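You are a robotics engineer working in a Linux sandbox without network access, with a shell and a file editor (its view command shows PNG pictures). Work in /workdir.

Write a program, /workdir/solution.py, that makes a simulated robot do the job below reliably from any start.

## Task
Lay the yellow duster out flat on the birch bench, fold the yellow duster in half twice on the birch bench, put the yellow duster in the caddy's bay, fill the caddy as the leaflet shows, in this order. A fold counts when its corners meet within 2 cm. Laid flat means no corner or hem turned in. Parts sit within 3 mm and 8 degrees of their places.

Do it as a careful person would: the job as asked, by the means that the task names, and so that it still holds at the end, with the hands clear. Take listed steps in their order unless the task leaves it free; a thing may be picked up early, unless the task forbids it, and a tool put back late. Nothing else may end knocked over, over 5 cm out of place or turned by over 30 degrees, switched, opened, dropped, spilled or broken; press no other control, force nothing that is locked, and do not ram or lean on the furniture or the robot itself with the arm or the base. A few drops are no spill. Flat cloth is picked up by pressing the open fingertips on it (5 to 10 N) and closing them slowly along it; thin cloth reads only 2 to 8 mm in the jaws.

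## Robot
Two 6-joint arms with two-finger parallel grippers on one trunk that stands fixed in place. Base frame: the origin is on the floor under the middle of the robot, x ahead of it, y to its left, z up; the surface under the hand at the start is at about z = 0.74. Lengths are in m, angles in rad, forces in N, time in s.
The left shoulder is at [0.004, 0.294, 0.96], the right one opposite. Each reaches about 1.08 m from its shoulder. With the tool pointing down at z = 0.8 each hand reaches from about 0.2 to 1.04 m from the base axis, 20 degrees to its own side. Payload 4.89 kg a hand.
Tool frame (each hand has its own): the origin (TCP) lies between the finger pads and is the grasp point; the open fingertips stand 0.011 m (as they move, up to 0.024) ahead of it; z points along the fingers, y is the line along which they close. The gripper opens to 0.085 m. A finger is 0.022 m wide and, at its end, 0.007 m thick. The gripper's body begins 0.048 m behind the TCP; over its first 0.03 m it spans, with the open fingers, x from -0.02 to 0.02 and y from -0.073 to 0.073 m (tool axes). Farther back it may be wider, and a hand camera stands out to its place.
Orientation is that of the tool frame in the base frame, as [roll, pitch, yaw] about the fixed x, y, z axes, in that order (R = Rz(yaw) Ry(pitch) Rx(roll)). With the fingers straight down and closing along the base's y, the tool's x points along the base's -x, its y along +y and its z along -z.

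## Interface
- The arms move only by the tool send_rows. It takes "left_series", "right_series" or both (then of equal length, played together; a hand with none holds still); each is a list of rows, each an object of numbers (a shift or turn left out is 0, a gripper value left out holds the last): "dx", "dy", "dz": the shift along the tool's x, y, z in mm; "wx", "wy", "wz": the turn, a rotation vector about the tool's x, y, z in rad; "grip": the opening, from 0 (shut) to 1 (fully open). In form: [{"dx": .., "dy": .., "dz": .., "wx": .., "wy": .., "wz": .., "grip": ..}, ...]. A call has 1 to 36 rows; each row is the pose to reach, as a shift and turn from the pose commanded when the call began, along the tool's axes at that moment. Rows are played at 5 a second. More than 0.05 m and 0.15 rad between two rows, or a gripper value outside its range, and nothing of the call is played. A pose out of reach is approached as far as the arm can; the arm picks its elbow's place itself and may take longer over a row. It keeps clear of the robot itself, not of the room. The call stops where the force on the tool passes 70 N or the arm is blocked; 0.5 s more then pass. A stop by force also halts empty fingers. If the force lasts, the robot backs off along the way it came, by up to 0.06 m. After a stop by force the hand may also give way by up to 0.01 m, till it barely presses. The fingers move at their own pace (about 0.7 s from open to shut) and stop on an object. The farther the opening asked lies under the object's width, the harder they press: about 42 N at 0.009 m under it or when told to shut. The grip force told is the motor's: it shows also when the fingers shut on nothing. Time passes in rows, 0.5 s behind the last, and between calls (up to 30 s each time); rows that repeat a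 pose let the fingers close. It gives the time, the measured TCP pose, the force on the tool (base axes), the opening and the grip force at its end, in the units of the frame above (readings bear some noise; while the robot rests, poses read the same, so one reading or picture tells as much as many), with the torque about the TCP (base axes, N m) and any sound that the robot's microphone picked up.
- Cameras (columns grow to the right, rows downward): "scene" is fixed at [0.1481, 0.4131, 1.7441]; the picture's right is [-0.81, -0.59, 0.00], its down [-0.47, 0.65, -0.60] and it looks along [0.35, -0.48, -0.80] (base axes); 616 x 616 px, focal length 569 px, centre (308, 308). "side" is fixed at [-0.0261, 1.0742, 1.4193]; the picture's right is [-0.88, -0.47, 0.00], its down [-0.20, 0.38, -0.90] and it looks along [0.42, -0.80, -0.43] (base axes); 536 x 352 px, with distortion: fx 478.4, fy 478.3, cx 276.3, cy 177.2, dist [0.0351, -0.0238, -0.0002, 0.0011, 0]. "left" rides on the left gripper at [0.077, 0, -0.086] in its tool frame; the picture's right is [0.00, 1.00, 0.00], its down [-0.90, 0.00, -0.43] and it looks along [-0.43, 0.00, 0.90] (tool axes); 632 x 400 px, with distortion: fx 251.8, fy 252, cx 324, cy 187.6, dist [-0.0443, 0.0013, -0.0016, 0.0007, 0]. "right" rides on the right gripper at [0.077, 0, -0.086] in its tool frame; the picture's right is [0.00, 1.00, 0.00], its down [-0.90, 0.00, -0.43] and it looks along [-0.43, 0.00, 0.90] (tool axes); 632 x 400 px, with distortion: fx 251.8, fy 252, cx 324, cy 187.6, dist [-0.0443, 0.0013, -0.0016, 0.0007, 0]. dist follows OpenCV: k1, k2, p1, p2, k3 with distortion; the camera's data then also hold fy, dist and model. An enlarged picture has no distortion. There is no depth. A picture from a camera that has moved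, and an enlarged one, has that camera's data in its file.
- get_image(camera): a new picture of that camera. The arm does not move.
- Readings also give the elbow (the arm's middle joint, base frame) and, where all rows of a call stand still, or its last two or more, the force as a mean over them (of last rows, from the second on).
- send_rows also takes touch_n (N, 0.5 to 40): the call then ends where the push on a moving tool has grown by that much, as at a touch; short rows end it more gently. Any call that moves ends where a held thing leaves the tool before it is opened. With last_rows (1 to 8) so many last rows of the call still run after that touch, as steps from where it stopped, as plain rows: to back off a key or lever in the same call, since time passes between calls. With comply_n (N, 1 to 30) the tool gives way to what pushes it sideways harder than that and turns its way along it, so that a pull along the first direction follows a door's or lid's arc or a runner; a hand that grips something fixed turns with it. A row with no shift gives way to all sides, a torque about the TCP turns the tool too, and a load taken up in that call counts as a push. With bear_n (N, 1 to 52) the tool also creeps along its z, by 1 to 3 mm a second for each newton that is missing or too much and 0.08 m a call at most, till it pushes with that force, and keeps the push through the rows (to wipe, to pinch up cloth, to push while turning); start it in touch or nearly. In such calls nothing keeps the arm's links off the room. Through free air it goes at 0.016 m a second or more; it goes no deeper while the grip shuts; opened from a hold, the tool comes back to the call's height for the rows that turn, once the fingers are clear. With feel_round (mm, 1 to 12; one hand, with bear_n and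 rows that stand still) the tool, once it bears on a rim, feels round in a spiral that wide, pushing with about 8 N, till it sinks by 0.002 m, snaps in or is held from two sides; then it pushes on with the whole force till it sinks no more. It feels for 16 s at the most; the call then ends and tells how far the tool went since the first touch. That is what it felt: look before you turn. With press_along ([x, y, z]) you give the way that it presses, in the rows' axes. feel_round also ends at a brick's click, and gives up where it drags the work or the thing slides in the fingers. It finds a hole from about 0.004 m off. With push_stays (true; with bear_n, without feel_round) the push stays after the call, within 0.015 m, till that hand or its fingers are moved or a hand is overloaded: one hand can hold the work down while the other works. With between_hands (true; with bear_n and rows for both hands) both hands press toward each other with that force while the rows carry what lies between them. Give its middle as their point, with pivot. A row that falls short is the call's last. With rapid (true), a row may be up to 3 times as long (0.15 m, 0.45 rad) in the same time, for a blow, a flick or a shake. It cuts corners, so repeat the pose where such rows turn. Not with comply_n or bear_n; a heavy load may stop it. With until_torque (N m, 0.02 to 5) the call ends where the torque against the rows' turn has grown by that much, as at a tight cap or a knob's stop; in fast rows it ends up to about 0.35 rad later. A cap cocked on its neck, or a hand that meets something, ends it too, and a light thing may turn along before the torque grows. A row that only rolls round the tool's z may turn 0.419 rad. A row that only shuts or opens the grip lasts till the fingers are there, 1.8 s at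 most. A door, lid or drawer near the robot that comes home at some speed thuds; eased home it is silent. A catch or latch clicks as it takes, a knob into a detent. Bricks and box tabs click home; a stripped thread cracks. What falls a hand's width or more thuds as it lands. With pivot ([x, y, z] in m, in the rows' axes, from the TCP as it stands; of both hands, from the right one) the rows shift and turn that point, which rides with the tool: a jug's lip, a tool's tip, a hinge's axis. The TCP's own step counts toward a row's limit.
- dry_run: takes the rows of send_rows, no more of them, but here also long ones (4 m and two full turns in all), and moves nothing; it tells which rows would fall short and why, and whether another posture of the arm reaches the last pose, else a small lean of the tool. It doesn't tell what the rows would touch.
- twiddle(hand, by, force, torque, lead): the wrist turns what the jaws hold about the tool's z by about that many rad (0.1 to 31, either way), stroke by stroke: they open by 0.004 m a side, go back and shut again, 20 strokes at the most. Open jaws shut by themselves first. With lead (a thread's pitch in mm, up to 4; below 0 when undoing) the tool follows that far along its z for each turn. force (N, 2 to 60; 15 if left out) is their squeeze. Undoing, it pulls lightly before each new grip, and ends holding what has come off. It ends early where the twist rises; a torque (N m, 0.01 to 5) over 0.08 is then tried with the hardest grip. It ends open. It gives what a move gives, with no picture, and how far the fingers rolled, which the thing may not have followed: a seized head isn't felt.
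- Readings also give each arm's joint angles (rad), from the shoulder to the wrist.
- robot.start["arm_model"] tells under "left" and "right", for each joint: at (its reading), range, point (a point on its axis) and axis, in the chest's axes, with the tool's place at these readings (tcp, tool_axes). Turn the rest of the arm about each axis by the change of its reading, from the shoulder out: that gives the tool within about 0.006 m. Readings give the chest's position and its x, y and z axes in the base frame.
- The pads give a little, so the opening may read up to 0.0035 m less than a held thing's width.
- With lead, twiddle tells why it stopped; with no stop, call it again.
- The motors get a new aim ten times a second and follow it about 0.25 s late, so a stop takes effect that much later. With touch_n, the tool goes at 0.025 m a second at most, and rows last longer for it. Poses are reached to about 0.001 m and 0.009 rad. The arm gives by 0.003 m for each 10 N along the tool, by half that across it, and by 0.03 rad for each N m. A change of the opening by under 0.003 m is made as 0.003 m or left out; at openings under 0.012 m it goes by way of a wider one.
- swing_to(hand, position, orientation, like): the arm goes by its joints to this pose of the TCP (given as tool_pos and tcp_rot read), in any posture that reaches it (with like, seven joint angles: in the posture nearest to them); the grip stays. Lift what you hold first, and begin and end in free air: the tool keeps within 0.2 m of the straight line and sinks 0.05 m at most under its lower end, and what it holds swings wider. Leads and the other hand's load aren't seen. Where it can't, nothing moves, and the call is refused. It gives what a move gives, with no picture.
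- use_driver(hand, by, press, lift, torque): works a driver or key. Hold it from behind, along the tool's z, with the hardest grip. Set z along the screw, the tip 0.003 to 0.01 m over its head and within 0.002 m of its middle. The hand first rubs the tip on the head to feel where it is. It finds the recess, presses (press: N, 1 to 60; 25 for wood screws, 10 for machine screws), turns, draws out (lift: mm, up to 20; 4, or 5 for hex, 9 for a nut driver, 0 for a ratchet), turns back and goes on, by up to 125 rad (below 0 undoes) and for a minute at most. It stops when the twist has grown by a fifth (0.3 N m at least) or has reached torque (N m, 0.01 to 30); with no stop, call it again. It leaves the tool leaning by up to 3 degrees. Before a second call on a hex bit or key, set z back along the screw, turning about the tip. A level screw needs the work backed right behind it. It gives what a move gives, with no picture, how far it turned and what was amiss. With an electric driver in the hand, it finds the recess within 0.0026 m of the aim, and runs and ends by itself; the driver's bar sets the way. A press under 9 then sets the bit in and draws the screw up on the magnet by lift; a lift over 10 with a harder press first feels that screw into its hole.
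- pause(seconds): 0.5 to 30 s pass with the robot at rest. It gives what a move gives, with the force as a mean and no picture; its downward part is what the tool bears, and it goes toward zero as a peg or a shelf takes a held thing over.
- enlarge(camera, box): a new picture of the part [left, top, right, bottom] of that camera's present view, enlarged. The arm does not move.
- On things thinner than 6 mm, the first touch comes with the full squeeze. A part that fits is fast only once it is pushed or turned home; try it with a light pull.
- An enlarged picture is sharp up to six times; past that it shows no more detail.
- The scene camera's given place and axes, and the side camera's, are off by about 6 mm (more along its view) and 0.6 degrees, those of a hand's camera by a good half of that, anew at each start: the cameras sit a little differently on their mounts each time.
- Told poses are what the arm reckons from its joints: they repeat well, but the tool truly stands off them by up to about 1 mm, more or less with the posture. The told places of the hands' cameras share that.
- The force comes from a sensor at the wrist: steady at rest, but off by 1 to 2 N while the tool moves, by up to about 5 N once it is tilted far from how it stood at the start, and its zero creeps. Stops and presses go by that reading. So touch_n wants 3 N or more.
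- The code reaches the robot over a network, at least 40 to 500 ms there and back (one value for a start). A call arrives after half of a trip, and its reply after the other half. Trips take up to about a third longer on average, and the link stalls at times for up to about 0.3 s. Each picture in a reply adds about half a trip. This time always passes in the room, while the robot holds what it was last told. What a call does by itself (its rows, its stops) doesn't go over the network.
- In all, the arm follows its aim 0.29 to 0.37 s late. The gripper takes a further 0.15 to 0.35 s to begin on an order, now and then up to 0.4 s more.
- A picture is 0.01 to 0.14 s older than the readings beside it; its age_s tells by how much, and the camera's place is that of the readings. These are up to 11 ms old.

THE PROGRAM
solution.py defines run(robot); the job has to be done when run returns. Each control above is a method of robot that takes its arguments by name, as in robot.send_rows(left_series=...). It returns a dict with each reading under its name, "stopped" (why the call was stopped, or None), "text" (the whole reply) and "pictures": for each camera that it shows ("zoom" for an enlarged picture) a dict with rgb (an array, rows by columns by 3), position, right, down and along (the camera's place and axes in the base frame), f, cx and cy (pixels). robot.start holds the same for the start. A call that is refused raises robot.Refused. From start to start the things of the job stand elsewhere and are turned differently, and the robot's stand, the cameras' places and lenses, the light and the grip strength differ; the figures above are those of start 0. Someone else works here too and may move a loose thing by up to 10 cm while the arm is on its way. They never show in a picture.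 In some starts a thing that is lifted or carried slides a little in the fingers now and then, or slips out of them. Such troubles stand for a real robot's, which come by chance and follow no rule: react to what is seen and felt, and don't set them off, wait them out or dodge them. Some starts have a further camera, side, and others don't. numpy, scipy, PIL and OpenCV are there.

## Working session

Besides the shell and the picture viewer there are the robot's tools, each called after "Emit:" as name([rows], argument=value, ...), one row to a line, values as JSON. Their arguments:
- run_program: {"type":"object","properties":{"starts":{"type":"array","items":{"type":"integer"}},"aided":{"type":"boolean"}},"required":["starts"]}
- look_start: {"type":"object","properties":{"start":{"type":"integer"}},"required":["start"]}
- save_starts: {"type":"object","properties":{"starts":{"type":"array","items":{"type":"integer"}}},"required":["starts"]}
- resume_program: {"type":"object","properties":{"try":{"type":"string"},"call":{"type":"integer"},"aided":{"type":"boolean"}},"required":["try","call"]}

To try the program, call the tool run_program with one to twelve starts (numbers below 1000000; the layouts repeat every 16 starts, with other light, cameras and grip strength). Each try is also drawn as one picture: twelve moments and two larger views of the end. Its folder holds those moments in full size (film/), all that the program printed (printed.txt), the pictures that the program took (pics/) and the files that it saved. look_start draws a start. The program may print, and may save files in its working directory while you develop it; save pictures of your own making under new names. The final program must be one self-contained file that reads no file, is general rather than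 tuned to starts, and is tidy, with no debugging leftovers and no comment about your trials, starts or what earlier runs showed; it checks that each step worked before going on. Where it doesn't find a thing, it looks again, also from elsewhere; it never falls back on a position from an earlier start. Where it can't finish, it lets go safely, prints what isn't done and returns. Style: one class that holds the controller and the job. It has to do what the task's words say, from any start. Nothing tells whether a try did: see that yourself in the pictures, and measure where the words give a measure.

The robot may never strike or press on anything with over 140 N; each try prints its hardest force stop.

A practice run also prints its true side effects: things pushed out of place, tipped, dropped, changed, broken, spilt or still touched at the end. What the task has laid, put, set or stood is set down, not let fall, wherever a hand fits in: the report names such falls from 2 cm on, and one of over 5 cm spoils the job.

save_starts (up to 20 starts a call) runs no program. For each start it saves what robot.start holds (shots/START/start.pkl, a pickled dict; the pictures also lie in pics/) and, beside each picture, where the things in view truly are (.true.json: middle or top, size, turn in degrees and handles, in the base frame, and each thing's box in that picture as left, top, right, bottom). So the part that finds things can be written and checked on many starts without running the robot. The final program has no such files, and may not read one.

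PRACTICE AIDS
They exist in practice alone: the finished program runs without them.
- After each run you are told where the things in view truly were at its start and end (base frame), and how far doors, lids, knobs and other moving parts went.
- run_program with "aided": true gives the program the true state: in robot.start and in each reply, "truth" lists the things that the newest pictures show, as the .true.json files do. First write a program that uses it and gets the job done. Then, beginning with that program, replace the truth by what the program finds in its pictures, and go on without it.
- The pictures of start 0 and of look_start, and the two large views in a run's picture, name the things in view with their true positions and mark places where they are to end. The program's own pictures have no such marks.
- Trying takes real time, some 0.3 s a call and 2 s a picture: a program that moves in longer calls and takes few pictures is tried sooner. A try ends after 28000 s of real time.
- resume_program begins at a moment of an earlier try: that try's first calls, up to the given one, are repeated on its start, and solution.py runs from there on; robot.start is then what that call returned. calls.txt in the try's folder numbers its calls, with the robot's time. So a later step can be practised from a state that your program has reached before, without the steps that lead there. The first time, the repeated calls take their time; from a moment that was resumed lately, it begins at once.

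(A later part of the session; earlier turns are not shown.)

```bash
cd /workdir/dev; cat src/60_cloth.py
```

```text
    # ------------------------------------------------------------ carrying cloth by pinches

    @staticmethod
    def hands_at(plan, stations):
        """The poses of a plan's hands at stations.

        A station is the place between their fingertips, the heading and length of their line, and their lean backward.
        """
        return {hand: np.array([tip_pose((*((x, y) + side * gap / 2 * way(line)), z), line + plan.twists[hand],
                                         -side * plan.splays[hand] * way(line) - (tilt, 0), 0)
                                for x, y, z, line, gap, tilt in stations])
                for hand, side in zip(HANDS, (1, -1)) if hand in plan.pinches}

    @staticmethod
    def laying(plan, gap):
        """The stations of a plan's course, each given by how far it is before and above the end, and by its lean."""
        return [(*(plan.end + (-back, 0, up)), plan.line, gap, tilt) for back, up, tilt in plan.course]

    def pinch_choices(self, hand, holds):
        """Places, poses and costs of the ways in which a hand can pinch at one of these holds (place, yaw, cost)."""
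        choices = [(at_height(place, BAY_FLOOR if self.in_bay(place) else BENCH), yaw + turn, cost + abs(lean), lean)
                   for place, yaw, cost in holds for turn in (0, np.pi) for lean in (0, -0.25, 0.25, -0.45, 0.45, -0.6, 0.6, -0.75, 0.75)]
        poses = self.unwound(hand, [tip_pose(place + at_height(0.006 * np.sign(lean) * way(yaw), 0.005 + 0.011 * abs(np.sin(lean))),
                                             yaw, lean * way(yaw), PINCH) for place, yaw, _, lean in choices])
        clear = np.minimum(self.clearance(hand, poses, PINCH), self.clearance(hand, raised(poses, 0.06), PINCH)) > 0.004
        return (np.array([choice[0] for choice in choices])[clear], poses[clear],
                np.array([choice[2] for choice in choices])[clear])

    def two_hand_plans(self, holds, ends, folding=False):
        """Ways for the two hands to take cloth by two holds to one of the ends, with their costs.

        An end is the place between the hands, the heading from the first hold to the second, some courses and a cost.
        While their fingers close, the hands draw nearer so as not to tug at each other's cloth.
        """
        for order in ((0, 1), (1, 0)):
            places, poses, costs = zip(*(self.pinch_choices(hand, holds[number]) for hand, number in zip(HANDS, order)))
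            if not all(map(len, poses)):
                continue
            between = None
            for end, line, courses, cost in ends:
                line = line + np.pi * order[1]
                turn = wrap(line - heading(places[0][0] - places[1][0]))
                if abs(turn) > 2.1 or np.sin(line) < -0.4:
                    continue
                between = self.apart(*poses, PINCH, crosswise=True) if between is None else between
                left, right = (np.where(np.abs(poses[k][:, 3] + turn - self.pan(hand, end)) < 2.8, costs[k], np.inf)
                               for k, hand in enumerate(HANDS))
                total = left[:, None] + right + 0.2 * abs(turn) + np.where(between > 0.008, -8 * np.minimum(between, 0.04), np.inf)
                for i, j in zip(*np.unravel_index(np.argsort(total, axis=None)[:8], total.shape)):
                    pinches, pair = {"left": poses[0][i], "right": poses[1][j]}, np.array([places[0][i], places[1][j]])
                    closing = at_height(across(way([pose[3] for pose in pinches.values()])), 0)
                    nearer = np.clip(length(pair[0] - pair[1]) / 2 - 0.04, 0, PINCH / 2)
                    shifts = nearer * closing * np.sum(closing * unit(pair[::-1] - pair), 1, keepdims=True)
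                    span = np.subtract(*(pair + shifts))
                    yield SimpleNamespace(pinches=pinches, shifts=dict(zip(HANDS, shifts)), middle=(pair + shifts).mean(0),
                                          first=heading(span), line=heading(span) + wrap(line - heading(span)), gap=length(span),
                                          end=end, courses=courses, folding=folding, cost=cost + total[i, j])

    def one_hand_plans(self, holds, end, turn, course):
        """Ways for the left hand to take cloth by a hold along a course to an end, turning it on the way."""
        for place, pose, cost in zip(*self.pinch_choices("left", holds)):
            if abs(pose[3] + turn - self.pan("left", end)) < 2.8:
                yield SimpleNamespace(pinches={"left": pose}, shifts={"left": np.zeros(3)}, middle=place, first=0, line=turn, gap=0,
                                      end=end, courses=[course], folding=False, cost=cost + 0.1 * abs(pose[3]))

    def best_plan(self, plans):
        """The cheapest of these plans for which there is a clear way, or None."""
        clear = (plan for plan in sorted(plans, key=lambda plan: plan.cost)[:60] if plan.cost < np.inf and self.plan_way(plan))
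        return next((plan for plan in itertools.islice(clear, 6) if self.within_reach(plan.ways, PINCH)), None)

    @staticmethod
    def spreading(plan):
        """How the hands shift while their fingers open on the cloth: if these open along their line, the inner ones draw it taut."""
        sides = (1, -1) if len(plan.pinches) == 2 else (0,)
        return {hand: (PINCH / 2 + 0.008) * abs(np.sin(plan.twists[hand])) * at_height(side * way(plan.line), np.sin(plan.splays[hand]))
                for hand, side in zip(plan.pinches, sides)}

    def room_to_lay(self, plan, gap):
        """Whether the hands have room to lay the cloth with this gap between them, and to let it go."""
        ways = self.hands_at(plan, self.laying(plan, gap))
        opened = {hand: raised(ways[hand][-1], 1, shift - 0.005 * UP) for hand, shift in self.spreading(plan).items()}
        return self.leeway(ways, 0.02).min() > 0.006 and (plan.folding or self.leeway(opened, PINCH + 0.01).min() > 0.004)

    def lifts(self, plan):
        """Ways from a plan's pinches to the top of its course: straight up at first, or aslant, or aslant and still leaning."""
        top = self.laying(plan, plan.gap)[0]
        lags = np.linspace(1, 0, 2 + int(abs(plan.line - plan.first) / 0.35))
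        stops = self.hands_at(plan, np.linspace((*plan.middle[:2], min(top[2], BENCH + 0.2), plan.first, plan.gap, 0), top, len(lags)))
        for skip, leaning in ((0, 0), (1, 0), (1, 1)):
            lift = {}
            for hand, pinch in plan.pinches.items():
                poses = [tip_pose(backed(pose, -tip_reach(0))[:3], pose[3], (pose + leaning * lag * (pinch - pose))[4:], 0)
                         for pose, lag in zip(stops[hand], lags)]
                lift[hand] = np.array([raised(pinch, 1, plan.shifts[hand] + 0.03 * UP), *poses[skip:]])
            yield lift

    def layings(self, plan):
        """Give a plan one course after the other for which there is room, the hands leaning apart as little as they must."""
        for plan.course in plan.courses:
            lay, free = self.laying(plan, plan.gap), {hand: [] for hand in plan.pinches}
            for splay in (0, 0.25, 0.5, 0.7) if plan.gap else (0,):
                plan.splays = dict.fromkeys(HANDS, splay)
                for hand, poses in self.hands_at(plan, lay).items():
                    free[hand] += [splay] * int(self.clearance(hand, poses, 0.02).min() > 0.006)
            for splays in sorted(itertools.product(*free.values()), key=sum):
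                plan.splays = dict(zip(free, splays))
                if self.room_to_lay(plan, plan.gap):
                    yield self.hands_at(plan, lay[1:])

    def plan_way(self, plan):
        """Complete a plan with a course, and the hands' way from the pinches to that; tells whether one is clear."""
        plan.twists = {hand: pose[3] - plan.first for hand, pose in plan.pinches.items()}
        for lay in itertools.islice(self.layings(plan), 6):
            for plan.lift in self.lifts(plan):
                plan.ways = {hand: np.vstack([poses, lay[hand]]) for hand, poses in plan.lift.items()}
                rows = self.rows_through(plan.ways, 0.24, {hand: poses[0] for hand, poses in plan.ways.items()})
                if self.leeway(rows, 0.012).min() > 0.004:
                    return True
        return False

    def stroke(self, shifts, openings, force=0, wait=3):
        """Shift the hands while the fingers go from one opening to another, pressing with this force."""
        progress = np.array([0] * wait + [*np.linspace(0, 1, max(round(np.ptp(openings) / 0.005) + 1, 9)), 1, 1])
        rows = {hand: [raised(self.aim[hand], share, shift) for share in [0, *progress[:-1]]] for hand, shift in shifts.items()}
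        return self.play(rows, np.interp(progress, (0, 1), openings), **({"bear_n": force} if force else {}))

    def holding(self, hands):
        return [hand for hand in hands if self.width(hand) > 0.0005]

    def pinch(self, plan):
        """Press the open fingertips on the cloth, close them along it and lift it a little; tells whether all hands hold some.

        A pinch that stays wide has caught a bridge of cloth, which is apt to slip; it is made anew.
        """
        hands = list(plan.pinches)
        self.travel({hand: raised(pose, 0.05) for hand, pose in plan.pinches.items()}, PINCH)
        for slide, force, last in ((0, 7, plan.folding), (0.004, 9, False), (-0.003, 6, True)):
            self.lead({hand: raised(plan.pinches[hand], -slide, unit(plan.shifts[hand])) for hand in hands}, 0.08)
            self.stroke({hand: plan.shifts[hand] for hand in hands}, (PINCH, 0), force, 6)
            first = [self.width(hand) for hand in hands]  # dev
            self.lead({hand: [raised(self.aim[hand], rise) for rise in (0.012, 0.025, 0.025)] for hand in hands}, 0.03)
            self.log('pinched', first, [self.width(hand) for hand in hands], None, hands)  # dev
            hands = [hand for hand in hands if not 0.0012 < self.width(hand) < (0.016 if last else 0.0065)]
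            if not hands:
                return True
            hands = list(plan.pinches) if last else hands
            self.lead({hand: raised(self.aim[hand], -0.023) for hand in hands}, 0.06)
            self.let_go({hand: -plan.shifts[hand] for hand in hands}, 0.07 if last else 0.01)
            if last:
                return False

    def let_go(self, shifts, rise=0.07):
        """Spread the pinched cloth flat under the fingertips, and lift the hands off it."""
        self.stroke(shifts, (0, PINCH + 0.01), 6)
        self.lead({hand: raised(self.aim[hand], rise) for hand in shifts}, 0.1)

    def stretch(self, plan):
        """Draw the hanging cloth taut between the hands."""
        gaps = [gap for gap in np.arange(plan.gap, min(plan.gap + 0.25, 1.3 * DUSTER), 0.01) if self.room_to_lay(plan, gap)]
        if len(gaps) > 1:
            self.move(self.hands_at(plan, self.laying(plan, max(gaps))[:1]), 0.012, touch_n=3)
            self.log('stretch', plan.gap, max(gaps), length(self.tips("left") - self.tips("right")))  # dev
            plan.gap = max(length(self.tips("left") - self.tips("right")) - 0.006, plan.gap)
            self.move(self.hands_at(plan, self.laying(plan, plan.gap)[:1]), 0.05)

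    def carry(self, plan):
        """Pinch the cloth, lift it, lay it down and let it go; tells whether the hands got hold of it."""
        hands = list(plan.pinches)
        self.note(pinches=plan.pinches, **getattr(plan, 'notes', {}))  # dev
        self.log('plan', 'cost', plan.cost, 'splay', plan.splays, 'first', plan.first, plan.end, 'course', plan.courses.index(plan.course), 'F' if plan.folding else 'r' if len(hands) == 1 else 'X' if plan.cost > 5 else 'E')  # dev
        if not self.pinch(plan):
            return False
        self.lead(plan.lift, 0.14)
        if len(self.holding(hands)) == 2 and not plan.folding:
            self.stretch(plan)
        stations = self.laying(plan, plan.gap)[1:]
        self.lead(self.hands_at(plan, stations if self.holding(hands) == hands else stations[-2:]), 0.12)
        self.duster = plan.end[:2] - (0.4 * min(plan.course[0][1], DUSTER), 0)
        if plan.folding:
            self.set_grip(hands, [0.016] * 3)
            self.lead({hand: backed(self.aim[hand], 0.05) for hand in hands}, 0.06)
        else:
            self.let_go(self.spreading(plan))
        return True

    def leave_cloth(self):
        """After a mishap, lay what the hands hold on the free part of the bench, and lift them clear."""
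        self.aim = {hand: self.measured(hand) for hand in HANDS}
        hands = [hand for hand in HANDS if self.opening[hand] == 0]
        if hands:
            middle = np.mean([self.tips(hand) for hand in hands], 0)
            end = np.array([self.corner[0] + 0.28, self.lane(0.3, DUSTER), BENCH + 0.02])
            stops = [middle + (0.03, 0, 0.04), at_height(middle + (0.06, 0, 0), BENCH + 0.3), end + (-0.15, 0, 0.28), end]
            starts = dict(self.aim)
            for stop in stops:
                self.move({hand: raised(starts[hand], 1, stop - middle) for hand in hands}, 0.12, **({"touch_n": 8} if stop is end else {}))
            self.set_grip(hands, [0.03] * 3)
            self.duster = end[:2] - (0.08, 0)
        self.move({hand: raised(self.aim[hand], np.clip(BENCH + 0.15 - self.aim[hand][2], 0, 1)) for hand in HANDS}, 0.1)

    # ------------------------------------------------------------ laying the duster flat

    def see_duster(self):
        """Find the duster, look at it from four sides and trace it; the caddy is sighted on the way."""
        for near in (self.duster, *(self.corner + offset for offset in ((0.22, 0.9), (0.22, 0.45), (0.45, 0.9)))):
            self.face("left", at_height(near, BENCH), 0.46)
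            grid = plan_grid(near - 0.32, near + 0.32, 0.002)
            cells = grid[largest_patch(ndimage.binary_closing(duster_cover(self.look("left"), grid, BENCH) > 0.4, iterations=2))]
            if len(cells) > 1500:
                break
        else:
            raise RuntimeError("the duster isn't to be seen")
        if near[1] < self.caddy[1] + 0.4:
            self.sight_caddy(self.look("left", box_round(on_caddy(self.caddy, DOT_PLACES.mean(0)), (0.15, 0.15, 0))))
        low, high = cells.min(0) - 0.015, cells.max(0) + 0.015
        self.duster = (low + high) / 2
        floor = BAY_FLOOR if self.in_bay(self.duster) else BENCH
        half = (high - low) / 2
        views = self.look_round("left", at_height(self.duster, floor + 0.01), (*half, 0.01), np.clip(2.7 * half.max(), 0.3, 0.43),
                                0.27 * way(np.radians([0, 90, 180, 270])))
        return trace_duster(views, plan_grid(low - 0.01, high + 0.01, 0.001), floor)

    def in_bay(self, places):
        offsets = turned(places - on_caddy(self.caddy, BAY_MIDDLE)[:2], -self.caddy[2])
        return np.all(np.abs(offsets) < np.add(BAY_HALF, 0.003))

    def lane(self, depth, width):
        """The y of the freest strip of bench of this size along its front edge, rather near the right arm."""
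        places = self.corner[1] + np.arange(0.72, 1.12, 0.005)
        strips = places[:, None, None] * (0, 1) + plan_grid((0, -width / 2), (depth + 0.01, width / 2 + 0.001), width / 20).reshape(-1, 2)
        points = at_height(strips + (self.corner[0], 0), BENCH + 0.003)
        gaps = np.min([self.room_gap(points), box_gap(points, at_height(self.caddy, BENCH), self.caddy[2], [*CADDY_HALF, 1])], (0, 2))
        return places[np.argmin(25 * np.maximum(0.045 - gaps, 0) + places)]

    def over_edge(self, hang, overturning, tilt=0.0, height=0.006):
        """Ends for cloth that hangs down so far: it is hung before the bench and drawn up over the edge, which turns its hem out.

        Their courses begin with the one that is farthest from the edge. Laying it on its other face costs something.
        """
        ends = []
        for short, aside in itertools.product((0, 0.025, 0.05, 0.08), (0, 0.02)):
            depth = hang + 0.025 - short
            end = np.array([self.corner[0] + depth, self.lane(depth + 0.015, DUSTER + 0.02) + aside, BENCH + height])
            courses = [[(depth - 0.06, hang + 0.01, lean), (depth + clear, hang + 0.01, lean), (depth + clear, 0.055, lean),
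                        (depth - 0.05, 0.045, max(lean / 2, tilt)), (0.04, 0.022, tilt), (0, 0, tilt)]
                       for clear, lean in ((0.045, 0.4), (0.04, 0.7), (0.025, 0.5), (0.02, 0.2))]
            ends += [(end, line, courses, 15 * short + 10 * aside + cost) for line, cost in ((np.pi / 2, 0), (-np.pi / 2, overturning))]
        return ends

    @staticmethod
    def holds_at(duster, point, sense, deeper):
        """Ways to pinch the cloth along its outline, just after a point of that (sense 1) or just before it (-1)."""
        holds = []
        for skip, cost in ((0.01, 0), (0.03, 0.8), (0.05, 1.1)):
            first, last = np.take(duster.outline, sorted(point + sense * round(run / STRIDE) for run in (skip, skip + PINCH)), 0, mode="wrap")
            inward = across(unit(last - first))
            holds += [((first + last) / 2 + (0.012 + deeper + 0.02 * abs(turn)) * inward, heading(inward) + turn, cost + 2 * abs(turn))
                      for turn in (0, -0.4, 0.4)]
        return holds

    def spread(self, duster, deeper):
        """Take the duster by the ends of its best hem and lay it down anew; else pull it to where both hands reach it."""
        for score, first, last in find_hems(duster):
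            hang = np.hypot(DUSTER - 0.012, 0.7 * max(DUSTER - length(duster.outline[last] - duster.outline[first]), 0))
            holds = self.holds_at(duster, first, 1, deeper), self.holds_at(duster, last, -1, deeper)
            plan = self.best_plan(self.two_hand_plans(holds, self.over_edge(hang, 6 if duster.share < MOSTLY_OPEN else np.inf)))
            self.log('hem', round(score, 3), duster.outline[[first, last]].round(3).tolist(), plan and plan.cost)  # dev
            if plan:
                plan.notes = dict(hem=[(duster.outline[first],), (duster.outline[last],)])  # dev
                return self.carry(plan)
        angles, inward = corner_angles(duster.outline)
        end = np.array([self.corner[0] + 0.27, self.lane(0.27, 0.2), BENCH + 0.006])
        for point in np.argsort(angles + 30 * duster.thickness)[::4]:
            holds = self.holds_at(duster, point, 1, deeper) + self.holds_at(duster, point, -1, deeper)
            plan = self.best_plan(self.one_hand_plans(holds, end, wrap(np.pi - inward[point]), [(0.18, 0.3, 0), (0.04, 0.022, 0), (0, 0, 0)]))
            if plan:
                return self.carry(plan)
        raise RuntimeError("the duster lies where no hand can take it")

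    def tug(self, first, second, inward, reach):
        """Press the fingertips on the cloth next to two places, and draw each away from the other."""
        along = unit(second - first)
        holds = [[(place + inward + side * (0.01 + PINCH / 2) * along, heading(across(along)), 0)] for place, side in ((first, 1), (second, -1))]
        plans = [plan for plan in self.two_hand_plans(holds, [(first, heading(along), None, 0)]) if plan.cost < np.inf]
        if plans:
            plan = min(plans, key=lambda plan: plan.cost)
            self.travel({hand: raised(pose, 0.03) for hand, pose in plan.pinches.items()}, PINCH)
            self.lead(plan.pinches, 0.08)
            self.stroke({hand: -reach * unit(shift) for hand, shift in plan.shifts.items()}, (PINCH, PINCH), 6, 5)
            self.lead({hand: raised(self.aim[hand], 0.04) for hand in HANDS}, 0.1)
        self.log('tug', reach, len(plans))  # dev

    def smooth(self, duster):
        """Press the corners of the open duster flat, and draw its near and its far hem taut."""
        for first, second in duster.corners[np.argsort(duster.corners[:, 0])].reshape(2, 2, 2):
            self.tug(first, second, 0.012 * unit(2 * duster.corners.mean(0) - first - second), 0.016)

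    def square(self, duster):
        """Draw the open duster out along its shorter diagonal, for the corners of a rhombus wouldn't meet."""
        first, second = duster.tips[int(duster.skew > 0)::2]
        self.tug(first + 0.008 * unit(second - first), second + 0.008 * unit(first - second), 0, abs(duster.skew) / 4 + 0.001)

    # ------------------------------------------------------------ folding the duster and putting it away

    def fold_once(self, duster, deeper):
        """Halve the open duster: pinch it at the ends of the fold, lift it and lay it down with its hems toward the robot."""
        middles = (duster.corners + np.roll(duster.corners, 1, 0)) / 2
        ends, plans = self.over_edge(DUSTER / 2 + 0.01, 0, 0.6, 0.012)[:8], []
        for line in (middles[::2], middles[1::2]):
            holds = [[(place + (0.017 + deeper) * unit(other - place), heading(other - place), 0)] for place, other in (line, line[::-1])]
            plans += self.two_hand_plans(holds, ends, folding=True)
        plan = self.best_plan(plans)
        if not plan:
            raise RuntimeError("the hands have no room to fold the duster")
        return self.carry(plan)

    def beyond_end(self, places):
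        return places[..., 1] - self.corner[1] - BENCH_SIZE[1]

    def overhangs(self, corners, outward):
        """Whether the folded duster's left side stands out over the bench's left end as it should."""
        return 0 < corners[1, 0] - self.corner[0] < 0.09 and abs(self.beyond_end(corners[1]) - OVERHANG) < 0.008 and abs(outward[0]) < 0.1

    def slide_out(self, corners, outward):
        """Press the fingertips on the folded duster and slide it partly over the bench's left end."""
        places = corners[:2].mean(0) - (OVERHANG + 0.024) * outward, self.corner + (0.105, BENCH_SIZE[1] - 0.022)
        start, end = (tip_pose(at_height(place, BENCH + 0.008), yaw, (0, 0), OPEN) for place, yaw in zip(places, (heading(outward), np.pi / 2)))
        self.log('plan', 's')  # dev
        self.travel({"left": raised(start, 0.04)}, OPEN)
        self.lead({"left": start}, 0.08)
        self.play({"left": [start] * 5 + [*self.rows_through({"left": end}, 0.09)["left"], end]}, bear_n=4)
        self.lead({"left": raised(self.aim["left"], 0.06)}, 0.12)
        self.duster = self.duster + end[:2] - start[:2]

    def take_edge(self, place, outward, thickness):
        """Take the overhanging cloth by its faces, next to a place of its edge; tells whether the hand holds all its layers.

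        The cloth droops, so the lower finger comes up from beside the bench.
        """
        lean, opening, yaw = 1.0, 0.047 + thickness, heading(outward) - np.pi / 2
        tip = at_height(place - (self.beyond_end(place) - OVERHANG + BITE) * outward, BENCH + 0.006)
        lower = tip + at_height(0.004 * outward, -0.037)
        wide = tip_pose(lower + opening / 2 * at_height(-np.cos(lean) * outward, np.sin(lean)), yaw, -lean * outward, opening)
        self.travel({"left": backed(wide, 0.04)}, opening)
        self.lead({"left": wide}, 0.06)
        self.peek('wide')  # dev
        self.stroke({"left": (tip_pose(tip, yaw, -lean * outward, 0) - wide)[:3]}, (opening, 0), wait=1)
        self.log('pinched', [self.width('left')] * 2)  # dev
        self.peek('held')  # dev
        if self.width("left") < thickness / 6:
            self.leave_edge()
            return False
        return True

    def leave_edge(self):
        """Open the leaning hand's upper finger, and draw the lower one out from under the cloth."""
        closing = axes_of(self.aim["left"])[:, 1]
        self.stroke({"left": 0.005 * np.sign(closing[2]) * closing}, (0, 0.016), wait=0)
        clear = backed(self.aim["left"], 0.035)
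        self.lead({"left": [clear, raised(clear, 0.04)]}, 0.06)

    def fold_again(self, corners, outward):
        """Take the halved duster's overhanging end, next to its loose corners, and turn it over onto the other end."""
        inset = -0.038 * across(outward)
        self.log('plan', 'G')  # dev
        if not self.take_edge(corners[1] + inset, outward, 0.007):
            return False
        start = self.tips("left")
        goal = at_height(corners[2] + inset + ((corners[1] - start[:2]) @ outward + 0.005) * outward, BENCH + 0.012)
        self.lead({"left": [tip_pose(start + (goal - start) * (1 - np.cos(angle)) / 2 + 0.095 * np.sin(angle) * UP, self.aim["left"][3],
                                     np.interp(angle, (0.45, 2.7), (-1.0, 0.9)) * outward, 0) for angle in np.linspace(0, np.pi, 13)[1:]]}, 0.09)
        self.peek('laid')  # dev
        self.leave_edge()
        self.duster = corners[2:].mean(0) + DUSTER / 4 * outward
        return True

    def way_into_bay(self):
        """The best poses by which the left hand draws the hanging duster over the bay's rim and lays it in the bay."""
        hang, bay, ways = DUSTER / 2 - BITE, on_caddy(self.caddy, BAY_MIDDLE)[:2], []
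        for drag, side, tilt, up in itertools.product(self.caddy[2] + np.arange(4) * np.pi / 2, (-1, 1), (0.6, 0.45, 0.3), (0.012, 0.018)):
            course = ((0.19, hang + 0.05, 0), (0.12, hang, tilt / 3), (0.06, 0.07, tilt), (0.02, 0.02 + up, tilt), (0, up, tilt))
            poses = self.unwound("left", [tip_pose(at_height(bay + (hang - DUSTER / 4 - 0.006 - back) * way(drag), BAY_FLOOR + height),
                                                   drag + side * np.pi / 2, -lean * way(drag), 0) for back, height, lean in course])
            tail = bay + turned(plan_grid((-0.16, -0.08), (-0.09, 0.081), 0.02).reshape(-1, 2), drag)
            room = self.room_gap(at_height(tail, BENCH + 0.065)).min()
            if min(self.leeway({"left": poses}, 0.02).min(), room - 0.006) > 0.004:
                ways.append((50 * up - tilt + 0.05 * side + 0.1 * abs(poses[0][3]) - 20 * min(room, 0.03), poses))
        for _, poses in sorted(ways, key=lambda choice: choice[0]):
            if self.within_reach({"left": poses}, 0.02):
                self.log('bay', _, poses[-1], len(ways))  # dev
                return poses
        raise RuntimeError("the hand has no room to put the duster in the bay")

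    def stow(self, corners, outward):
        """Take the folded duster by its overhanging fold, and lay it in the bay."""
        self.log('plan', 'B')  # dev
        if not self.take_edge(corners[:2].mean(0), outward, 0.018):
            return False
        self.lead({"left": [tip_pose(self.tips("left") + at_height(-back * outward, up), self.aim["left"][3], -lean * outward, 0)
                            for back, up, lean in ((0, 0.04, 0.9), (0.03, 0.12, 0.3), (0.05, 0.22, 0))]}, 0.12)
        self.duster = corners.mean(0)
        dots = on_caddy(self.caddy, DOT_PLACES.mean(0))
        self.face("left", dots + (0, 0.16, 0), 0.44)
        if not self.sight_caddy(self.look("left", box_round(dots, (0.15, 0.15, 0)))):
            self.log('TROUBLE caddy unseen')  # dev
            self.find_caddy("right")
            self.travel({"right": self.parked("right")})
        if not self.holding(["left"]):
            self.set_grip(["left"], [PINCH])
            return False
        poses = self.way_into_bay()
        self.travel({"left": raised(poses[0], 0.06)})
        self.lead({"left": poses}, 0.1)
        self.peek('bay')  # dev
        self.leave_edge()
        self.duster = on_caddy(self.caddy, BAY_MIDDLE)[:2]
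        return True

    def shows(self, duster, steps):
        """Whether the duster looks as it should after so many of its steps: laid flat, folded, folded again, put in the bay."""
        if not steps:
            return True
        shares, short, long, gap = LOOKS[steps - 1]
        pairs = zip((duster.share, duster.sides[0], duster.sides[1]), (shares, short, long))
        droop = 0.03 * (steps > 1 and self.beyond_end(duster.corners).max() > 0)
        return (all(low - droop < np.min(values) and np.max(values) < high for values, (low, high) in pairs)
                and duster.gap < gap + droop and all(self.in_bay(corner) == (steps == 4) for corner in duster.tips))

    def do_duster(self):
        """Lay the duster flat, fold it twice and put it in the bay, anew where a step turns out badly; tells how many steps are done."""
        steps = strokes = misses = 0
        for rounds_left in range(ROUNDS, -1, -1):
            try:
                self.tag = 'it%d' % (ROUNDS - rounds_left)  # dev
                duster = self.see_duster()
                steps = next(number for number in (steps + 1, steps, 0) if self.shows(duster, number))
                if self.shape_log(duster, steps): break  # dev
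                if steps == 4 or not rounds_left:
                    break
                if steps < 2 and not strokes and duster.share > 0.925 and duster.gap < 0.02:
                    self.smooth(duster)
                    steps, strokes = 0, 1
                elif steps == 1 and strokes < 3 and abs(duster.skew) > 0.0065:
                    self.square(duster)
                    steps, strokes = 0, strokes + 1
                elif steps < 2:
                    deeper, strokes = 0.006 * (misses % 3), 0
                    misses = 0 if (self.fold_once if steps else self.spread)(duster, deeper) else misses + 1
                else:
                    folded = from_left(duster.corners, DUSTER / (steps - 1))
                    (self.slide_out if not self.overhangs(*folded) else self.fold_again if steps == 2 else self.stow)(*folded)
            except RuntimeError as trouble:
                self.log('TROUBLE', trouble)  # dev
                self.leave_cloth()
                misses += 1
        return steps
```

```bash
cd /workdir/dev; cat src/70_fill.py src/80_job.py src/90_run.py; cat devlib.py
```

```text
    # ------------------------------------------------------------ finding the parts

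    def floor(self, places, reach=0.008):
        """These places, each at the height of what a part would rest on there."""
        tops = [(self.caddy, self.caddy[2], np.add(CADDY_HALF, reach), CADDY_TOP),
                (on_caddy(self.caddy, BAY_MIDDLE), self.caddy[2], np.subtract(BAY_HALF, 0.012), BAY_FLOOR + 0.008)]
        if self.board is not None:
            tops.insert(0, (self.board, self.board[2], np.add(BOARD_HALF, reach), BOARD_TOP))
        heights = BENCH
        for middle, yaw, half, top in tops:
            heights = np.where(np.all(np.abs(turned(places[..., :2] - middle[:2], -yaw)) < half, -1), top, heights)
        return at_height(places, heights)

    def spot_parts(self, views, parts, low, high):
        """Give those of the parts their poses that the views show in a rectangle of the bench; returns the rest."""
        cells = self.floor(plan_grid(np.maximum(low, self.corner), high, 0.003).reshape(-1, 2))
        hulls = [hull.points for hull in self.blocks.values()]
        hulls += [box_round(part.foot + UP * part.kind.height / 2, (part.kind.radius, part.kind.radius, part.kind.height / 2))
                  for part in self.parts if part.seated]
        for view, points in itertools.product(views, hulls):
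            hide(view, points)
        for hull in self.blocks.values():
            cells = cells[hull_gap(cells, hull.equations) > 0.012]
        offers, rest = [], list(parts)
        for kind in (BOTTLE, JAR, BRUSH):
            alike = [part for part in parts if part.kind is kind]
            for foot, axis, fits, edges in search_parts(views, cells, kind, [part.paint for part in alike]) if alike else []:
                offers += [(fit ** 2 * edges, part, foot, axis) for fit, part in zip(fits, alike) if fit * min(edges / 0.33, 1) > 0.5]
        for fit, part, foot, axis in sorted(offers, key=lambda offer: -offer[0]):
            spine = foot + np.linspace(0.2, 0.8, 7)[:, None] * part.kind.height * axis
            if part in rest and all(cylinder_gap(spine, other.foot, other.axis, other.kind.height, other.kind.radius).min() > 0.003
                                    for other in parts if other not in rest):
                part.foot, part.axis = foot, axis
                part.fit = fit  # dev
                rest.remove(part)
        return rest

    def find_parts(self, wanted=None):
        """Look for the board and for the parts that aren't in their sockets; farther afield till the wanted one is found."""
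        missing = [part for part in self.parts if not part.seated]
        for number, offset in enumerate(((0.2, 0.3), (0.2, 0.62), (0.42, 0.25), (0.2, 0.9))):
            near = self.corner + offset
            slants = turned(np.array([(0.25, -0.3), (-0.2, -0.3), (0.05, 0.15)]), -0.8 * number) + (0.1 * number, 0)
            views = self.look_round("right", at_height(near, BENCH + 0.02), (0.23, 0.27, 0), 0.52, slants)
            if number == 0:
                grid = at_height(plan_grid(near - 0.25, near + 0.3, 0.003), BOARD_TOP)
                board, fit = find_rectangle(views, grid, "board", BOARD_HALF)
                self.board = board if fit > 0.4 else self.board
                for part in missing:
                    part.foot = None
            missing = self.spot_parts(views, missing, near - 0.26, near + 0.28)
            self.parts_log(number)  # dev
            if wanted not in missing:
                return True
        return False

    def inspect(self, part):
        """Measure a part's pose from close by; tells whether it is still where it was seen."""
        kind, middle = part.kind, part.foot + part.axis * part.kind.height / 2
        views = self.look_round("right", middle, (0.06, 0.06, 0.01), 0.28, ((0.3, -0.3), (-0.3, -0.3)))
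        if self.spot_parts(views, [part], middle[:2] - 0.02, middle[:2] + 0.02):
            return False
        seen = part.foot + part.axis * kind.height / 2
        if length(seen[:2] - middle[:2]) > 0.014:
            return False
        resting = self.floor(seen, 0) + UP * kind.radius
        if part.axis[2] == 1 and kind is not BRUSH:
            top = part.foot + UP * kind.height
            view, = self.look_round("right", top, (0.04, 0.04, 0), 0.19, [(0, 0)])
            if colour_fits([view], kind, [part.paint], part.foot[None], UP[None])[0, 0] < 0.4:
                return False
            top = sharpen_pose([view], kind, part.foot, UP)[0] + UP * kind.height
            part.foot = centre_of_rings(view, top, kind.rings[-1][1]) - UP * kind.height
        elif abs(part.axis[2]) < 0.15 and length(seen - resting) < 0.004:
            part.axis = at_height(unit(part.axis[:2]), 0)
            part.foot = resting - part.axis * kind.height / 2
        return True

    # ------------------------------------------------------------ handling the parts

    def crowding(self, poses, opening, but=None):
        """For poses that the right hand comes down to, a cost that grows as it gets near things; infinite if it touches."""
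        gaps = np.min([self.gaps("right", raised(poses, rise), opening, but) for rise in (0, 0.015, 0.035)], 0)
        scales = 0.003 + 0.15 * self.balls("right", poses[0], opening)[1]
        return np.where(gaps.min(1) > 0, np.exp(-np.maximum(gaps, 0) / scales).sum(1), np.inf)

    def grasps(self, part, leans=(0.0,)):
        """The poses and openings at which the hand can take a part, the best first.

        What stands is taken along its axis; what lies is taken with the hand leaning toward its top by one of the leans.
        """
        kind, choices = part.kind, []
        if part.axis[2] > 0.9:
            for yaw, higher, lean in itertools.product(np.arange(24) * np.pi / 12, (0, 0.006), (0, -0.2, 0.2, -0.4, 0.4)):
                tip = part.foot + (kind.grip + higher * (kind is not BRUSH)) * part.axis
                choices.append((tip_pose(tip, yaw, lean_along(-part.axis) + lean * way(yaw), 2 * kind.radius),
                                100 * higher + 10 * abs(lean)))
        else:
            toward, pitch = unit(part.axis[:2]), np.arcsin(part.axis[2])
            for lean, shift, turn, depth in itertools.product(leans, (-0.003, -0.009, 0.003), (0, np.pi), (0.012, 0.004)):
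                lean, spot = lean - pitch, part.foot + (kind.grip + shift) * part.axis
                lowest = self.floor(spot, -0.01)[2] + 0.002 + 0.011 * abs(np.sin(lean))
                tip = spot - min(depth, (spot[2] - lowest) / np.cos(lean)) * at_height(np.sin(lean) * toward, np.cos(lean))
                choices.append((tip_pose(tip, heading(toward) + turn, -lean * toward, 2 * kind.radius),
                                3 * abs(lean + pitch - leans[0]) + 50 * abs(shift + 0.003) - 100 * depth))
        poses, costs = map(np.array, zip(*choices))
        poses = self.unwound("right", poses)
        costs = costs + 0.1 * np.abs(poses[:, 3] - self.pan("right", poses))
        costs += sum(8 * (length((poses - pose) * (10, 10, 10, 1, 1, 1)) < 0.35) for pose in part.tried)
        spares = (0.016, 0.009)
        costs = np.array([costs + self.crowding(poses, 2 * kind.radius + spare, part) + 0.02 / spare for spare in spares])
        order = zip(*np.unravel_index(np.argsort(costs, axis=None), costs.shape))
        return [(poses[k], 2 * kind.radius + spares[n]) for n, k in order if costs[n, k] < np.inf]

    @staticmethod
    def load_of(part, pose):
        """How a part sits in a hand that shuts on it at this pose."""
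        axes = axes_of(pose)
        return SimpleNamespace(part=part, foot=(part.foot - pose[:3]) @ axes * (1, 0, 1), axis=unit(part.axis @ axes * (1, 0, 1)),
                               taken=pose, back=part.axis if part.axis[2] > 0.9 else UP)

    def placings(self, load, feet, yaws, upright=True):
        """The poses that have a load's foot at each of these places, with each of these yaws, upright or lying."""
        lean = np.arctan2(-load.axis[0], -load.axis[2])
        lean = lean if upright else lean - np.sign(lean) * np.pi / 2
        poses = np.array([pose_of(foot, yaw, lean * way(yaw)) for foot in feet for yaw in yaws])
        poses[:, :3] -= axes_of(poses) @ load.foot
        return self.unwound("right", poses)

    def free_placing(self, load, upright):
        """The pose that stands a load on a free spot of the bench, or lays it there ready to be stood up; or None."""
        part, kind = load.part, load.part.kind
        spots = at_height(plan_grid(self.corner + 0.08, self.corner + (0.5, 1.0), 0.03).reshape(-1, 2), BENCH + 0.005)
        spots = spots[self.room_gap(spots, part) > (0.04 if upright else kind.height + 0.02)]
        spots = spots[np.argsort(length(spots - load.taken[:3]))[:60]] + UP * (kind.radius * (not upright) - 0.005)
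        poses = self.placings(load, spots, np.arange(12) * np.pi / 6, upright)
        costs = (self.crowding(poses, 2 * kind.radius + 0.016, part) + 10 * length(poses[:, :2] - load.taken[:2])
                 + 0.5 * np.abs(poses[:, 3] - load.taken[3]))
        tops = axes_of(poses) @ load.axis
        tips = poses[:, :3] + axes_of(poses) @ load.foot + (kind.grip - 0.003) * tops
        nexts = [tip_pose(tip, heading(top) * (not upright), -0.85 * top[:2], 2 * kind.radius) for tip, top in zip(tips, tops)]
        costs += self.crowding(self.unwound("right", nexts), 2 * kind.radius + 0.016, part) - 2 * tops[:, 0]
        return poses[np.argmin(costs)] if costs.min() < np.inf else None

    def holds_load(self):
        return self.load is not None and self.width("right") > 0.004

    def lower(self, pose, speed):
        """Bring the right hand gently to a pose; tells whether it touched something."""
        self.aim["right"] = self.measured("right")
        return bool(self.move({"right": pose}, speed, touch_n=5))

    def take(self, part, pose, opening):
        """Come down on a part, grip it and lift it off."""
        load, kind = self.load_of(part, pose), part.kind
        rise = (kind.height - kind.grip if part.axis[2] > 0.9 else 2 * kind.radius + kind.height * part.axis[2]) + 0.012
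        part.tried.append(pose)
        self.travel({"right": raised(pose, rise, load.back)}, opening)
        if not self.lower(pose, 0.025) and length(self.measured("right")[:3] - pose[:3]) < 0.003:
            self.set_grip(["right"], [0, 0])
            self.st("right", "gripped")  # dev
            if abs(self.width("right") - 2 * kind.radius + 0.001) < 0.004:
                self.load, part.foot = self.load_of(part, self.measured("right")), None
                return self.move({"right": raised(pose, 0.04 if kind is BRUSH else 0.012, load.back)}, 0.06)
        self.st("right", "missed")  # dev
        self.release(opening, rise, load.back)
        raise RuntimeError("the hand missed a part")

    def release(self, opening, rise, back=UP):
        self.set_grip(["right"], [opening] * 2)
        self.load = None
        self.move({"right": raised(self.aim["right"], rise, back)}, 0.1)

    def set_down(self, pose, back=UP, rise=0.015):
        """Carry the load to a pose, lower it till it touches and let it go."""
        load, kind = self.load, self.load.part.kind
        self.travel({"right": raised(pose, rise, back)})
        self.lower(raised(pose, -0.006, back), 0.012)
        self.st("right", "set down")  # dev
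        pose = self.measured("right")
        axis = axes_of(pose) @ load.axis
        load.part.foot, load.part.axis = pose[:3] + axes_of(pose) @ load.foot, UP if axis[2] > 0.98 else axis
        self.release(2 * kind.radius + 0.012, kind.height - kind.grip + 0.02, back)

    def turn_up(self, part):
        """Stand a lying part on the bench; where the hand can't lean far enough for that, lay it somewhere better."""
        for leans, upright in (((0.85, 0.7, 1.0, 1.1, 0.6), True), ((0.0, 0.3, -0.3, 0.55, -0.55), False)):
            for pose, opening in self.grasps(part, leans)[:12:2]:
                goal = self.free_placing(self.load_of(part, pose), upright)
                if goal is not None:
                    self.log("turn up", upright, pose, goal)  # dev
                    self.take(part, pose, opening)
                    return self.set_down(goal)
        raise RuntimeError("a part lies where the hand can't take it")

    def socket_pose(self, load):
        """The best pose that has a load in its socket, or None."""
        part, turns = load.part, np.arange(24) * np.pi / 12
        poses = self.placings(load, [on_caddy(self.caddy, part.socket, SOCKET_FLOOR)], self.caddy[2] + turns)
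        held, self.load = self.load, None
        costs = (self.crowding(poses, 2 * part.kind.radius + 0.012, part) + np.abs(np.sin(turns))
                 + 0.3 * np.abs(poses[:, 3] - self.pan("right", poses)))
        self.load = held
        return poses[np.argmin(costs)] if costs.min() < np.inf else None

    def insert(self, part):
        """Take a part and put it in its socket."""
        leans = (0.85, 0.7, 1.0, 0.6)
        grasp = next((grasp for grasp in self.grasps(part, leans) if self.socket_pose(self.load_of(part, grasp[0])) is not None), None)
        if grasp is None:
            raise RuntimeError("there is no room for the hand at a part or its socket")
        self.take(part, *grasp)
        depth = CADDY_TOP - SOCKET_FLOOR
        for rise in (0.02, 0.02, 0.07, 0.02, 0.12, 0.02):
            goal = self.socket_pose(self.load)
            self.travel({"right": raised(goal, depth + rise)})
            sighting = self.sight_caddy(self.look("right", on_caddy(self.caddy, DOT_PLACES * 1.1 + (0, 0.01))))
            self.log("hover", rise, sighting and sighting[1], self.caddy)  # dev
            if sighting and rise < 0.05 and length((self.socket_pose(self.load) - goal)[:3]) < 0.008:
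                break
        else:
            raise RuntimeError("the socket isn't to be seen")
        goal = self.socket_pose(self.load)
        self.aim["right"] = self.measured("right")
        self.move({"right": raised(goal, depth + 0.006)}, 0.05)
        self.st("right", "over")  # dev
        self.lower(raised(goal, -0.005), 0.012)
        self.st("right", "in %s" % ((self.measured("right") - goal)[:3] * 1000))  # dev
        for sunk, options in ((0.002, {}), (depth - 0.008, {"feel_round": 4}), (0.002, {})):
            if self.measured("right")[2] > goal[2] + sunk and self.holds_load():
                self.set_grip(["right"], [0] * 14, bear_n=11, press_along=(-UP @ axes_of(goal)).tolist(), **options)
                self.st("right", "felt %s %s" % (options, (self.measured("right") - goal)[:3] * 1000))  # dev
        if self.measured("right")[2] > goal[2] + depth / 2 or not self.holds_load():
            self.move({"right": raised(goal, depth + 0.02)}, 0.05)
            raise RuntimeError("a part doesn't go into its socket")
        self.release(2 * part.kind.radius + 0.01, part.kind.height - part.kind.grip + 0.02)
        part.seated = True
        self.put_caddy(self.caddy)
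        self.check_sockets()

    def check_sockets(self):
        """Look at the caddy, and strike off the parts that don't stand in their sockets."""
        for _ in range(3):
            slants = turned(np.array([(0.15, 0.35), (-0.15, -0.35)]), self.caddy[2])
            views = self.look_round("right", on_caddy(self.caddy, (0, -0.1)), (0.11, 0.11, 0.02), 0.32, slants)
            if any([self.sight_caddy(view) for view in views]):
                break
            self.log("TROUBLE caddy unseen")  # dev
            self.find_caddy("right")
        self.log("sockets", np.array([colour_fits(views, p.kind, [p.paint], p.foot[None], UP[None], 0.022)[0, 0] for p in self.parts if p.seated]).round(2))  # dev
        for part in self.parts:
            if part.seated and colour_fits(views, part.kind, [part.paint], part.foot[None], UP[None], 0.022)[0, 0] < part.kind.least_fit:
                part.seated, part.foot = False, None

    def put_back(self):
        """Leave the right hand empty and clear of things, with its load back where it came from."""
        self.move({"right": raised(self.aim["right"], 0.015)}, 0.05)
        if self.holds_load():
            self.set_down(self.load.taken, self.load.back, 0.04)
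        self.load = None

    def seat(self, part):
        """Get a part into its socket, from wherever and however it is; tells whether that worked."""
        for _ in range(9):
            try:
                if part.foot is None and not self.find_parts(part):
                    return False
                found = self.inspect(part)
                self.part_log(part, found)  # dev
                if not found:
                    part.foot = None
                elif part.axis[2] < 0.9 and part.kind is not BRUSH:
                    self.turn_up(part)
                else:
                    self.insert(part)
                    if part.seated:
                        return True
            except RuntimeError as trouble:
                self.log("TROUBLE", trouble)  # dev
                self.put_back()
                part.foot = None
        return False

    # ------------------------------------------------------------ the whole job

    def work(self):
        """Do the steps in their order, each only after the one before it has turned out well."""
        self.survey()
        self.find_parts()
        self.log('surveyed')  # dev
        self.steps = self.do_duster()
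        self.log('RESULT', self.steps)  # dev
        if self.V.get('fill', 1e9) < self.robot.t: return  # dev
        if 'fill' in self.V: self.steps = 4  # dev
        if self.steps < 4:
            return
        for part in 2 * self.parts:
            if not part.seated:
                self.tag = part.paint  # dev
                self.seat(part)
        self.tag = 'end'  # dev
        self.check_sockets()
        self.log('end', ' | '.join(self.ptext(p) for p in self.parts))  # dev
        self.duster, self.steps = on_caddy(self.caddy, BAY_MIDDLE)[:2], 3
        self.steps += int(self.in_bay(self.see_duster().corners.mean(0)))

    def stand_clear(self):
        """Set down what the hands still hold, and take them away from the things."""
        if self.load:
            self.put_back()
        if not all(self.opening.values()):
            self.leave_cloth()
        for hand in HANDS:
            self.travel({hand: self.parked(hand)}, OPEN)

    def run(self):
        for stage in (self.work, self.stand_clear):
            try:
                stage()
            except (RuntimeError, self.robot.Refused) as trouble:
                self.log('TROUBLE stop', trouble)  # dev
                print(f"Stopped: {trouble}.")
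        undone = [*DUSTER_STEPS[self.steps:], *(f"the {part.name} isn't in its socket" for part in self.parts if not part.seated)]
        self.log('RESULT', undone)  # dev
        print(f"Not done: {'; '.join(undone)}." if undone else "The duster lies folded in the bay and the caddy is filled.")


def run(robot):
    CaddyJob(robot).run()


import pickle, time
np.set_printoptions(precision=4,suppress=True,linewidth=200)
class Spy:
    "wraps the robot: logs calls, keeps the truth"
    def __init__(s,robot):
        s._r=robot; s.start=robot.start; s.Refused=robot.Refused; s.truth=robot.start.get('truth'); s.n=0; s.f=open('log.txt','a',buffering=1); s.t=0
    def __getattr__(s,k):
        f=getattr(s._r,k)
        def g(**kw):
            r=f(**kw); s.n+=1; s.t=r.get('time_s',s.t)
            if r.get('truth'): s.truth=r['truth']
            odd=[l[:170] for l in r['text'].split('\n') if not l.startswith(('left_','right_','chest','time_s','left joints','right joints','taken','stops so far')) and ' times; it has' not in l]
            if odd and 'changed by as much' not in odd[0] and 'every row' not in odd[0]: s.log('   !',k,odd)
            return r
        return g
    def log(s,*a): print(f'[{s.n} {s.t:.0f}]',*a,file=s.f)
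    def thing(s,n):
        t=[t for t in (s.truth or []) if n in t['name']]
        return t[0] if t else None
class Dev(CaddyJob):
    V={}
    def __init__(s,robot,origin=None,call=0):
        spy=Spy(robot); now=dict(robot.start)
        if origin:
            spy.start=pickle.load(open('/workdir/runs/%s/start.pkl'%origin,'rb'))
        else: pickle.dump(dict(robot.start),open('start.pkl','wb'))
        super().__init__(spy); s.k=0; s.log=s.robot.log; s.tag=''
        if origin:
            s.reading.update(now); s.aim={h:s.measured(h) for h in HANDS}; s.opening={h:s.width(h) for h in HANDS}
            import glob
            V=[pickle.load(open(f,'rb')) for f in sorted(glob.glob('/workdir/runs/%s/view*.pkl'%origin))]
            s.restore([v for v in V if v['call']<=call][-1]['state'])
    def restore(s,S):
        s.corner,s.caddy,s.board,s.wood,s.mount=S['corner'],S['caddy'],S['board'],S['wood'],S['mounts']
        s.blocks={k:spatial.ConvexHull(p) for k,p in S['blocks'].items()}
        s.duster=S.get('duster')
        for p,q in zip(s.parts,S['parts']): p.foot,p.axis,p.seated=q
    def look(s,hand,at=None):
        v=super().look(hand,at); s.k+=1; v.hand,v.pose,v.opening=hand,s.measured(hand),s.width(hand)
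        d={k:x for k,x in vars(v).items() if isinstance(x,(np.ndarray,tuple,str,float)) and (k=='rgb' or np.size(x)<100)}; d['state']=dict(duster=s.duster,corner=s.corner,caddy=s.caddy,board=s.board,blocks={k:h.points for k,h in s.blocks.items()},wood=s.wood,mounts=s.mount,parts=[(p.foot,p.axis,p.seated) for p in s.parts])
        d['rgb']=cv2.imencode('.png',v.rgb)[1]; d['truth']=s.robot.truth; d['call']=s.robot.n; d['tag']=s.tag; d['mount']=s.mount[hand]
        pickle.dump(d,open('view%03d.pkl'%s.k,'wb')); return v
    def cl(s,tag=''):
        t=s.robot.thing('duster')
        if t: s.log(tag,'duster',t['own_corners'],t['lies_open'],t['top_z'])
    def st(s,h,tag=''): s.log(tag,h,s.measured(h),'err',(s.measured(h)-s.aim[h])[:3]*1000,'F',s.force(h),'w',s.width(h))
    def note(s,**k):
        pickle.dump(k,open('note%03d.pkl'%s.k,'wb'))
    def film(s,tag):
        if getattr(s,'filming',False):
            for c in ('side','scene'):
                if c in s.robot.start['pictures']:
                    cv2.imwrite('film%03d_%s.jpg'%(s.robot.n,tag),s.robot.get_image(camera=c)['pictures'][c]['rgb'][...,::-1]); break
    def peek(s, name):
        if not s.V.get('peek'): return
        tag = s.tag; s.tag = 'p' + name + tag; s.look('left'); s.tag = tag; s.corners_log(name)
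    def corners_log(s, name):
        t = s.robot.thing('duster'); o = at_height(s.corner + (0, BENCH_SIZE[1]), BENCH)
        if t: s.log('C', name, ' '.join('(%.0f,%.0f,%.0f)' % tuple((np.array(p) - o) * 1000) for p in t['own_corners']), 'tips', ((s.tips('left') - o) * 1000).round(), 'w %.1f' % (s.width('left') * 1000))
    def wipe(self,corner,outward):
        along=-across(outward)
        start=tip_pose(at_height(corner+0.028*outward+0.052*along,BENCH+0.012),heading(outward),(0,0),0.06)
        self.travel({'left':raised(start,0.03)},0.06); self.lead({'left':start},0.08)
        self.stroke({'left':at_height(0.0125*along,0)},(0.06,0.085),4,5); self.lead({'left':raised(self.aim['left'],0.05)},0.1)
    def true_room(s):
        T=s.robot.thing; b=np.array(T('bench')['top'][:2]); s.corner=b-np.array(BENCH_SIZE)/2
        c=T('finishing caddy'); bay=np.array(T('bay')['top']); s.caddy=np.array([*c['centre'][:2],heading(bay-c['centre'])-np.pi/2])
        P=s.corner+np.array([[0.48,1.16],[0.47,1.2],[0.43,1.25],[0.35,1.28],[0.32,1.26],[0.29,1.23],[0.28,1.17],[0.35,1.09],[0.41,1.08],[0.45,1.08]])
        s.blocks={'shirt':spatial.ConvexHull(np.vstack([at_height(P,BENCH-0.05),at_height(P,BENCH+0.04),at_height((P+P.mean(0))/2,BENCH+0.08)]))}
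        l=T('leaflet')
        if l:
            y=np.radians(l['yaw'])+np.pi/2; c=np.array(l['centre'][:2])
            s.blocks['leaflet']=spatial.ConvexHull([at_height(c+turned((x,w),y),z) for w in(-.21,.21) for x,z in((-.097,BENCH-.05),(-.097,BENCH+.005),(.097,BENCH-.05),(.097,1.005),(.07,1.005))])
    def true_part(s,p):
        n={'white':'clear'}.get(p.paint,p.paint); T=[t for t in (s.robot.truth or []) if n in t['name'] and t['name'].split()[-1] in('bottle','jar','brush')]
        if not T: return None
        return T[0] if p.foot is None else min(T,key=lambda t:length(np.array(t['centre'])-p.foot))
    def ptext(s,p):
        if p.foot is None: return p.paint[:4]+' NONE'
        t=s.true_part(p); e=(p.foot+p.axis*p.kind.height/2-t['centre'])*1000 if t else np.zeros(3)
        return '%s %.2f e%.1f,%.1f,%.1f t%.0f/%s'%(p.paint[:4],getattr(p,'fit',0),*e,np.degrees(np.arccos(p.axis[2])),t and t['tilt'])
    def parts_log(s,n): s.log('parts',n,s.board,' | '.join(s.ptext(p) for p in s.parts if not p.seated))
    def part_log(s,p,f): s.log('inspect',f,s.ptext(p),p.foot)
    def true_stage(s):
        t=s.robot.thing('duster')
        if not t: return None
        c=np.array(t['own_corners']); d=length(c[:,None]-c[None])
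        half=min(max(d[0,1],d[2,3]),max(d[0,3],d[1,2])); inb=s.in_bay(np.array(t['centre'][:2]))
        return SimpleNamespace(open=t['lies_open'],half=half,quarter=d.max(),top=t['top_z'],bay=inb,cz=c[:,2].max())
    def shape_log(s,d,steps):
        d.__dict__.update(DEBUG); T=s.true_stage(); s.peeking=s.V.get('peek',0) and steps>=2
        pickle.dump((s.tag,steps,s.robot.thing('duster'),d),open('shape_%s.pkl'%s.tag,'wb'))
        s.log('SHAPE',s.tag,'stage',steps,'area %.3f'%d.share,'sides',(d.sides.ravel()*1000).round().astype(int),'gap %.0f skew %.0f'%(d.gap*1000,d.skew*1000),'h90 %.0f'%(1000*np.percentile(d.heights,90)),
              'TRUE',T and 'open %.2f half %.0f quarter %.0f top %.0f cz %.0f bay %d'%(T.open,T.half*1000,T.quarter*1000,(T.top-BENCH)*1000,(T.cz-BENCH)*1000,T.bay))
        if steps>=2: s.corners_log(s.tag); s.log('   seen',((d.corners-s.corner-(0,BENCH_SIZE[1]))*1000).round().tolist())
        return s.robot.t>s.V.get('limit',1e9)+(220 if steps>=2 else 60 if steps==1 else 0)
def shot_dev(robot,k):
    import json,glob
    j=Dev.__new__(Dev); spy=Spy(robot); now=dict(robot.start); spy.start=pickle.load(open(f'/workdir/shots/{k}/start.pkl','rb'))
    CaddyJob.__init__(j,spy); j.k=0; j.log=spy.log; j.tag=''; j.reading.update(now); j.aim={h:j.measured(h) for h in HANDS}; j.opening={h:j.width(h) for h in HANDS}
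    T={}
    for f in glob.glob(f'/workdir/shots/{k}/pics/*.true.json'):
        J=json.load(open(f)); J=J if isinstance(J,list) else [v for v in J.values() if isinstance(v,list)][0]
        for t in J: T[t['name']]=t
    spy.truth=list(T.values()); j.true_room(); j.duster=j.corner+(.2,.93); return j
def aided_dev(robot):
    j=Dev(robot); j.true_room(); j.duster=j.corner+(.2,.93); return j
def pop_variant():
    import os,fcntl
    with open('/workdir/dev/queue.txt','r+') as f:
        fcntl.flock(f,fcntl.LOCK_EX); L=f.read().split('\n'); f.seek(0); f.truncate(); f.write('\n'.join(L[1:])); return L[0]
def which_shot(robot):
    return next(k for k in range(16) if np.allclose(pickle.load(open(f'/workdir/shots/{k}/start.pkl','rb'))['pictures']['left']['position'],robot.start['pictures']['left']['position'],atol=3e-4))
```

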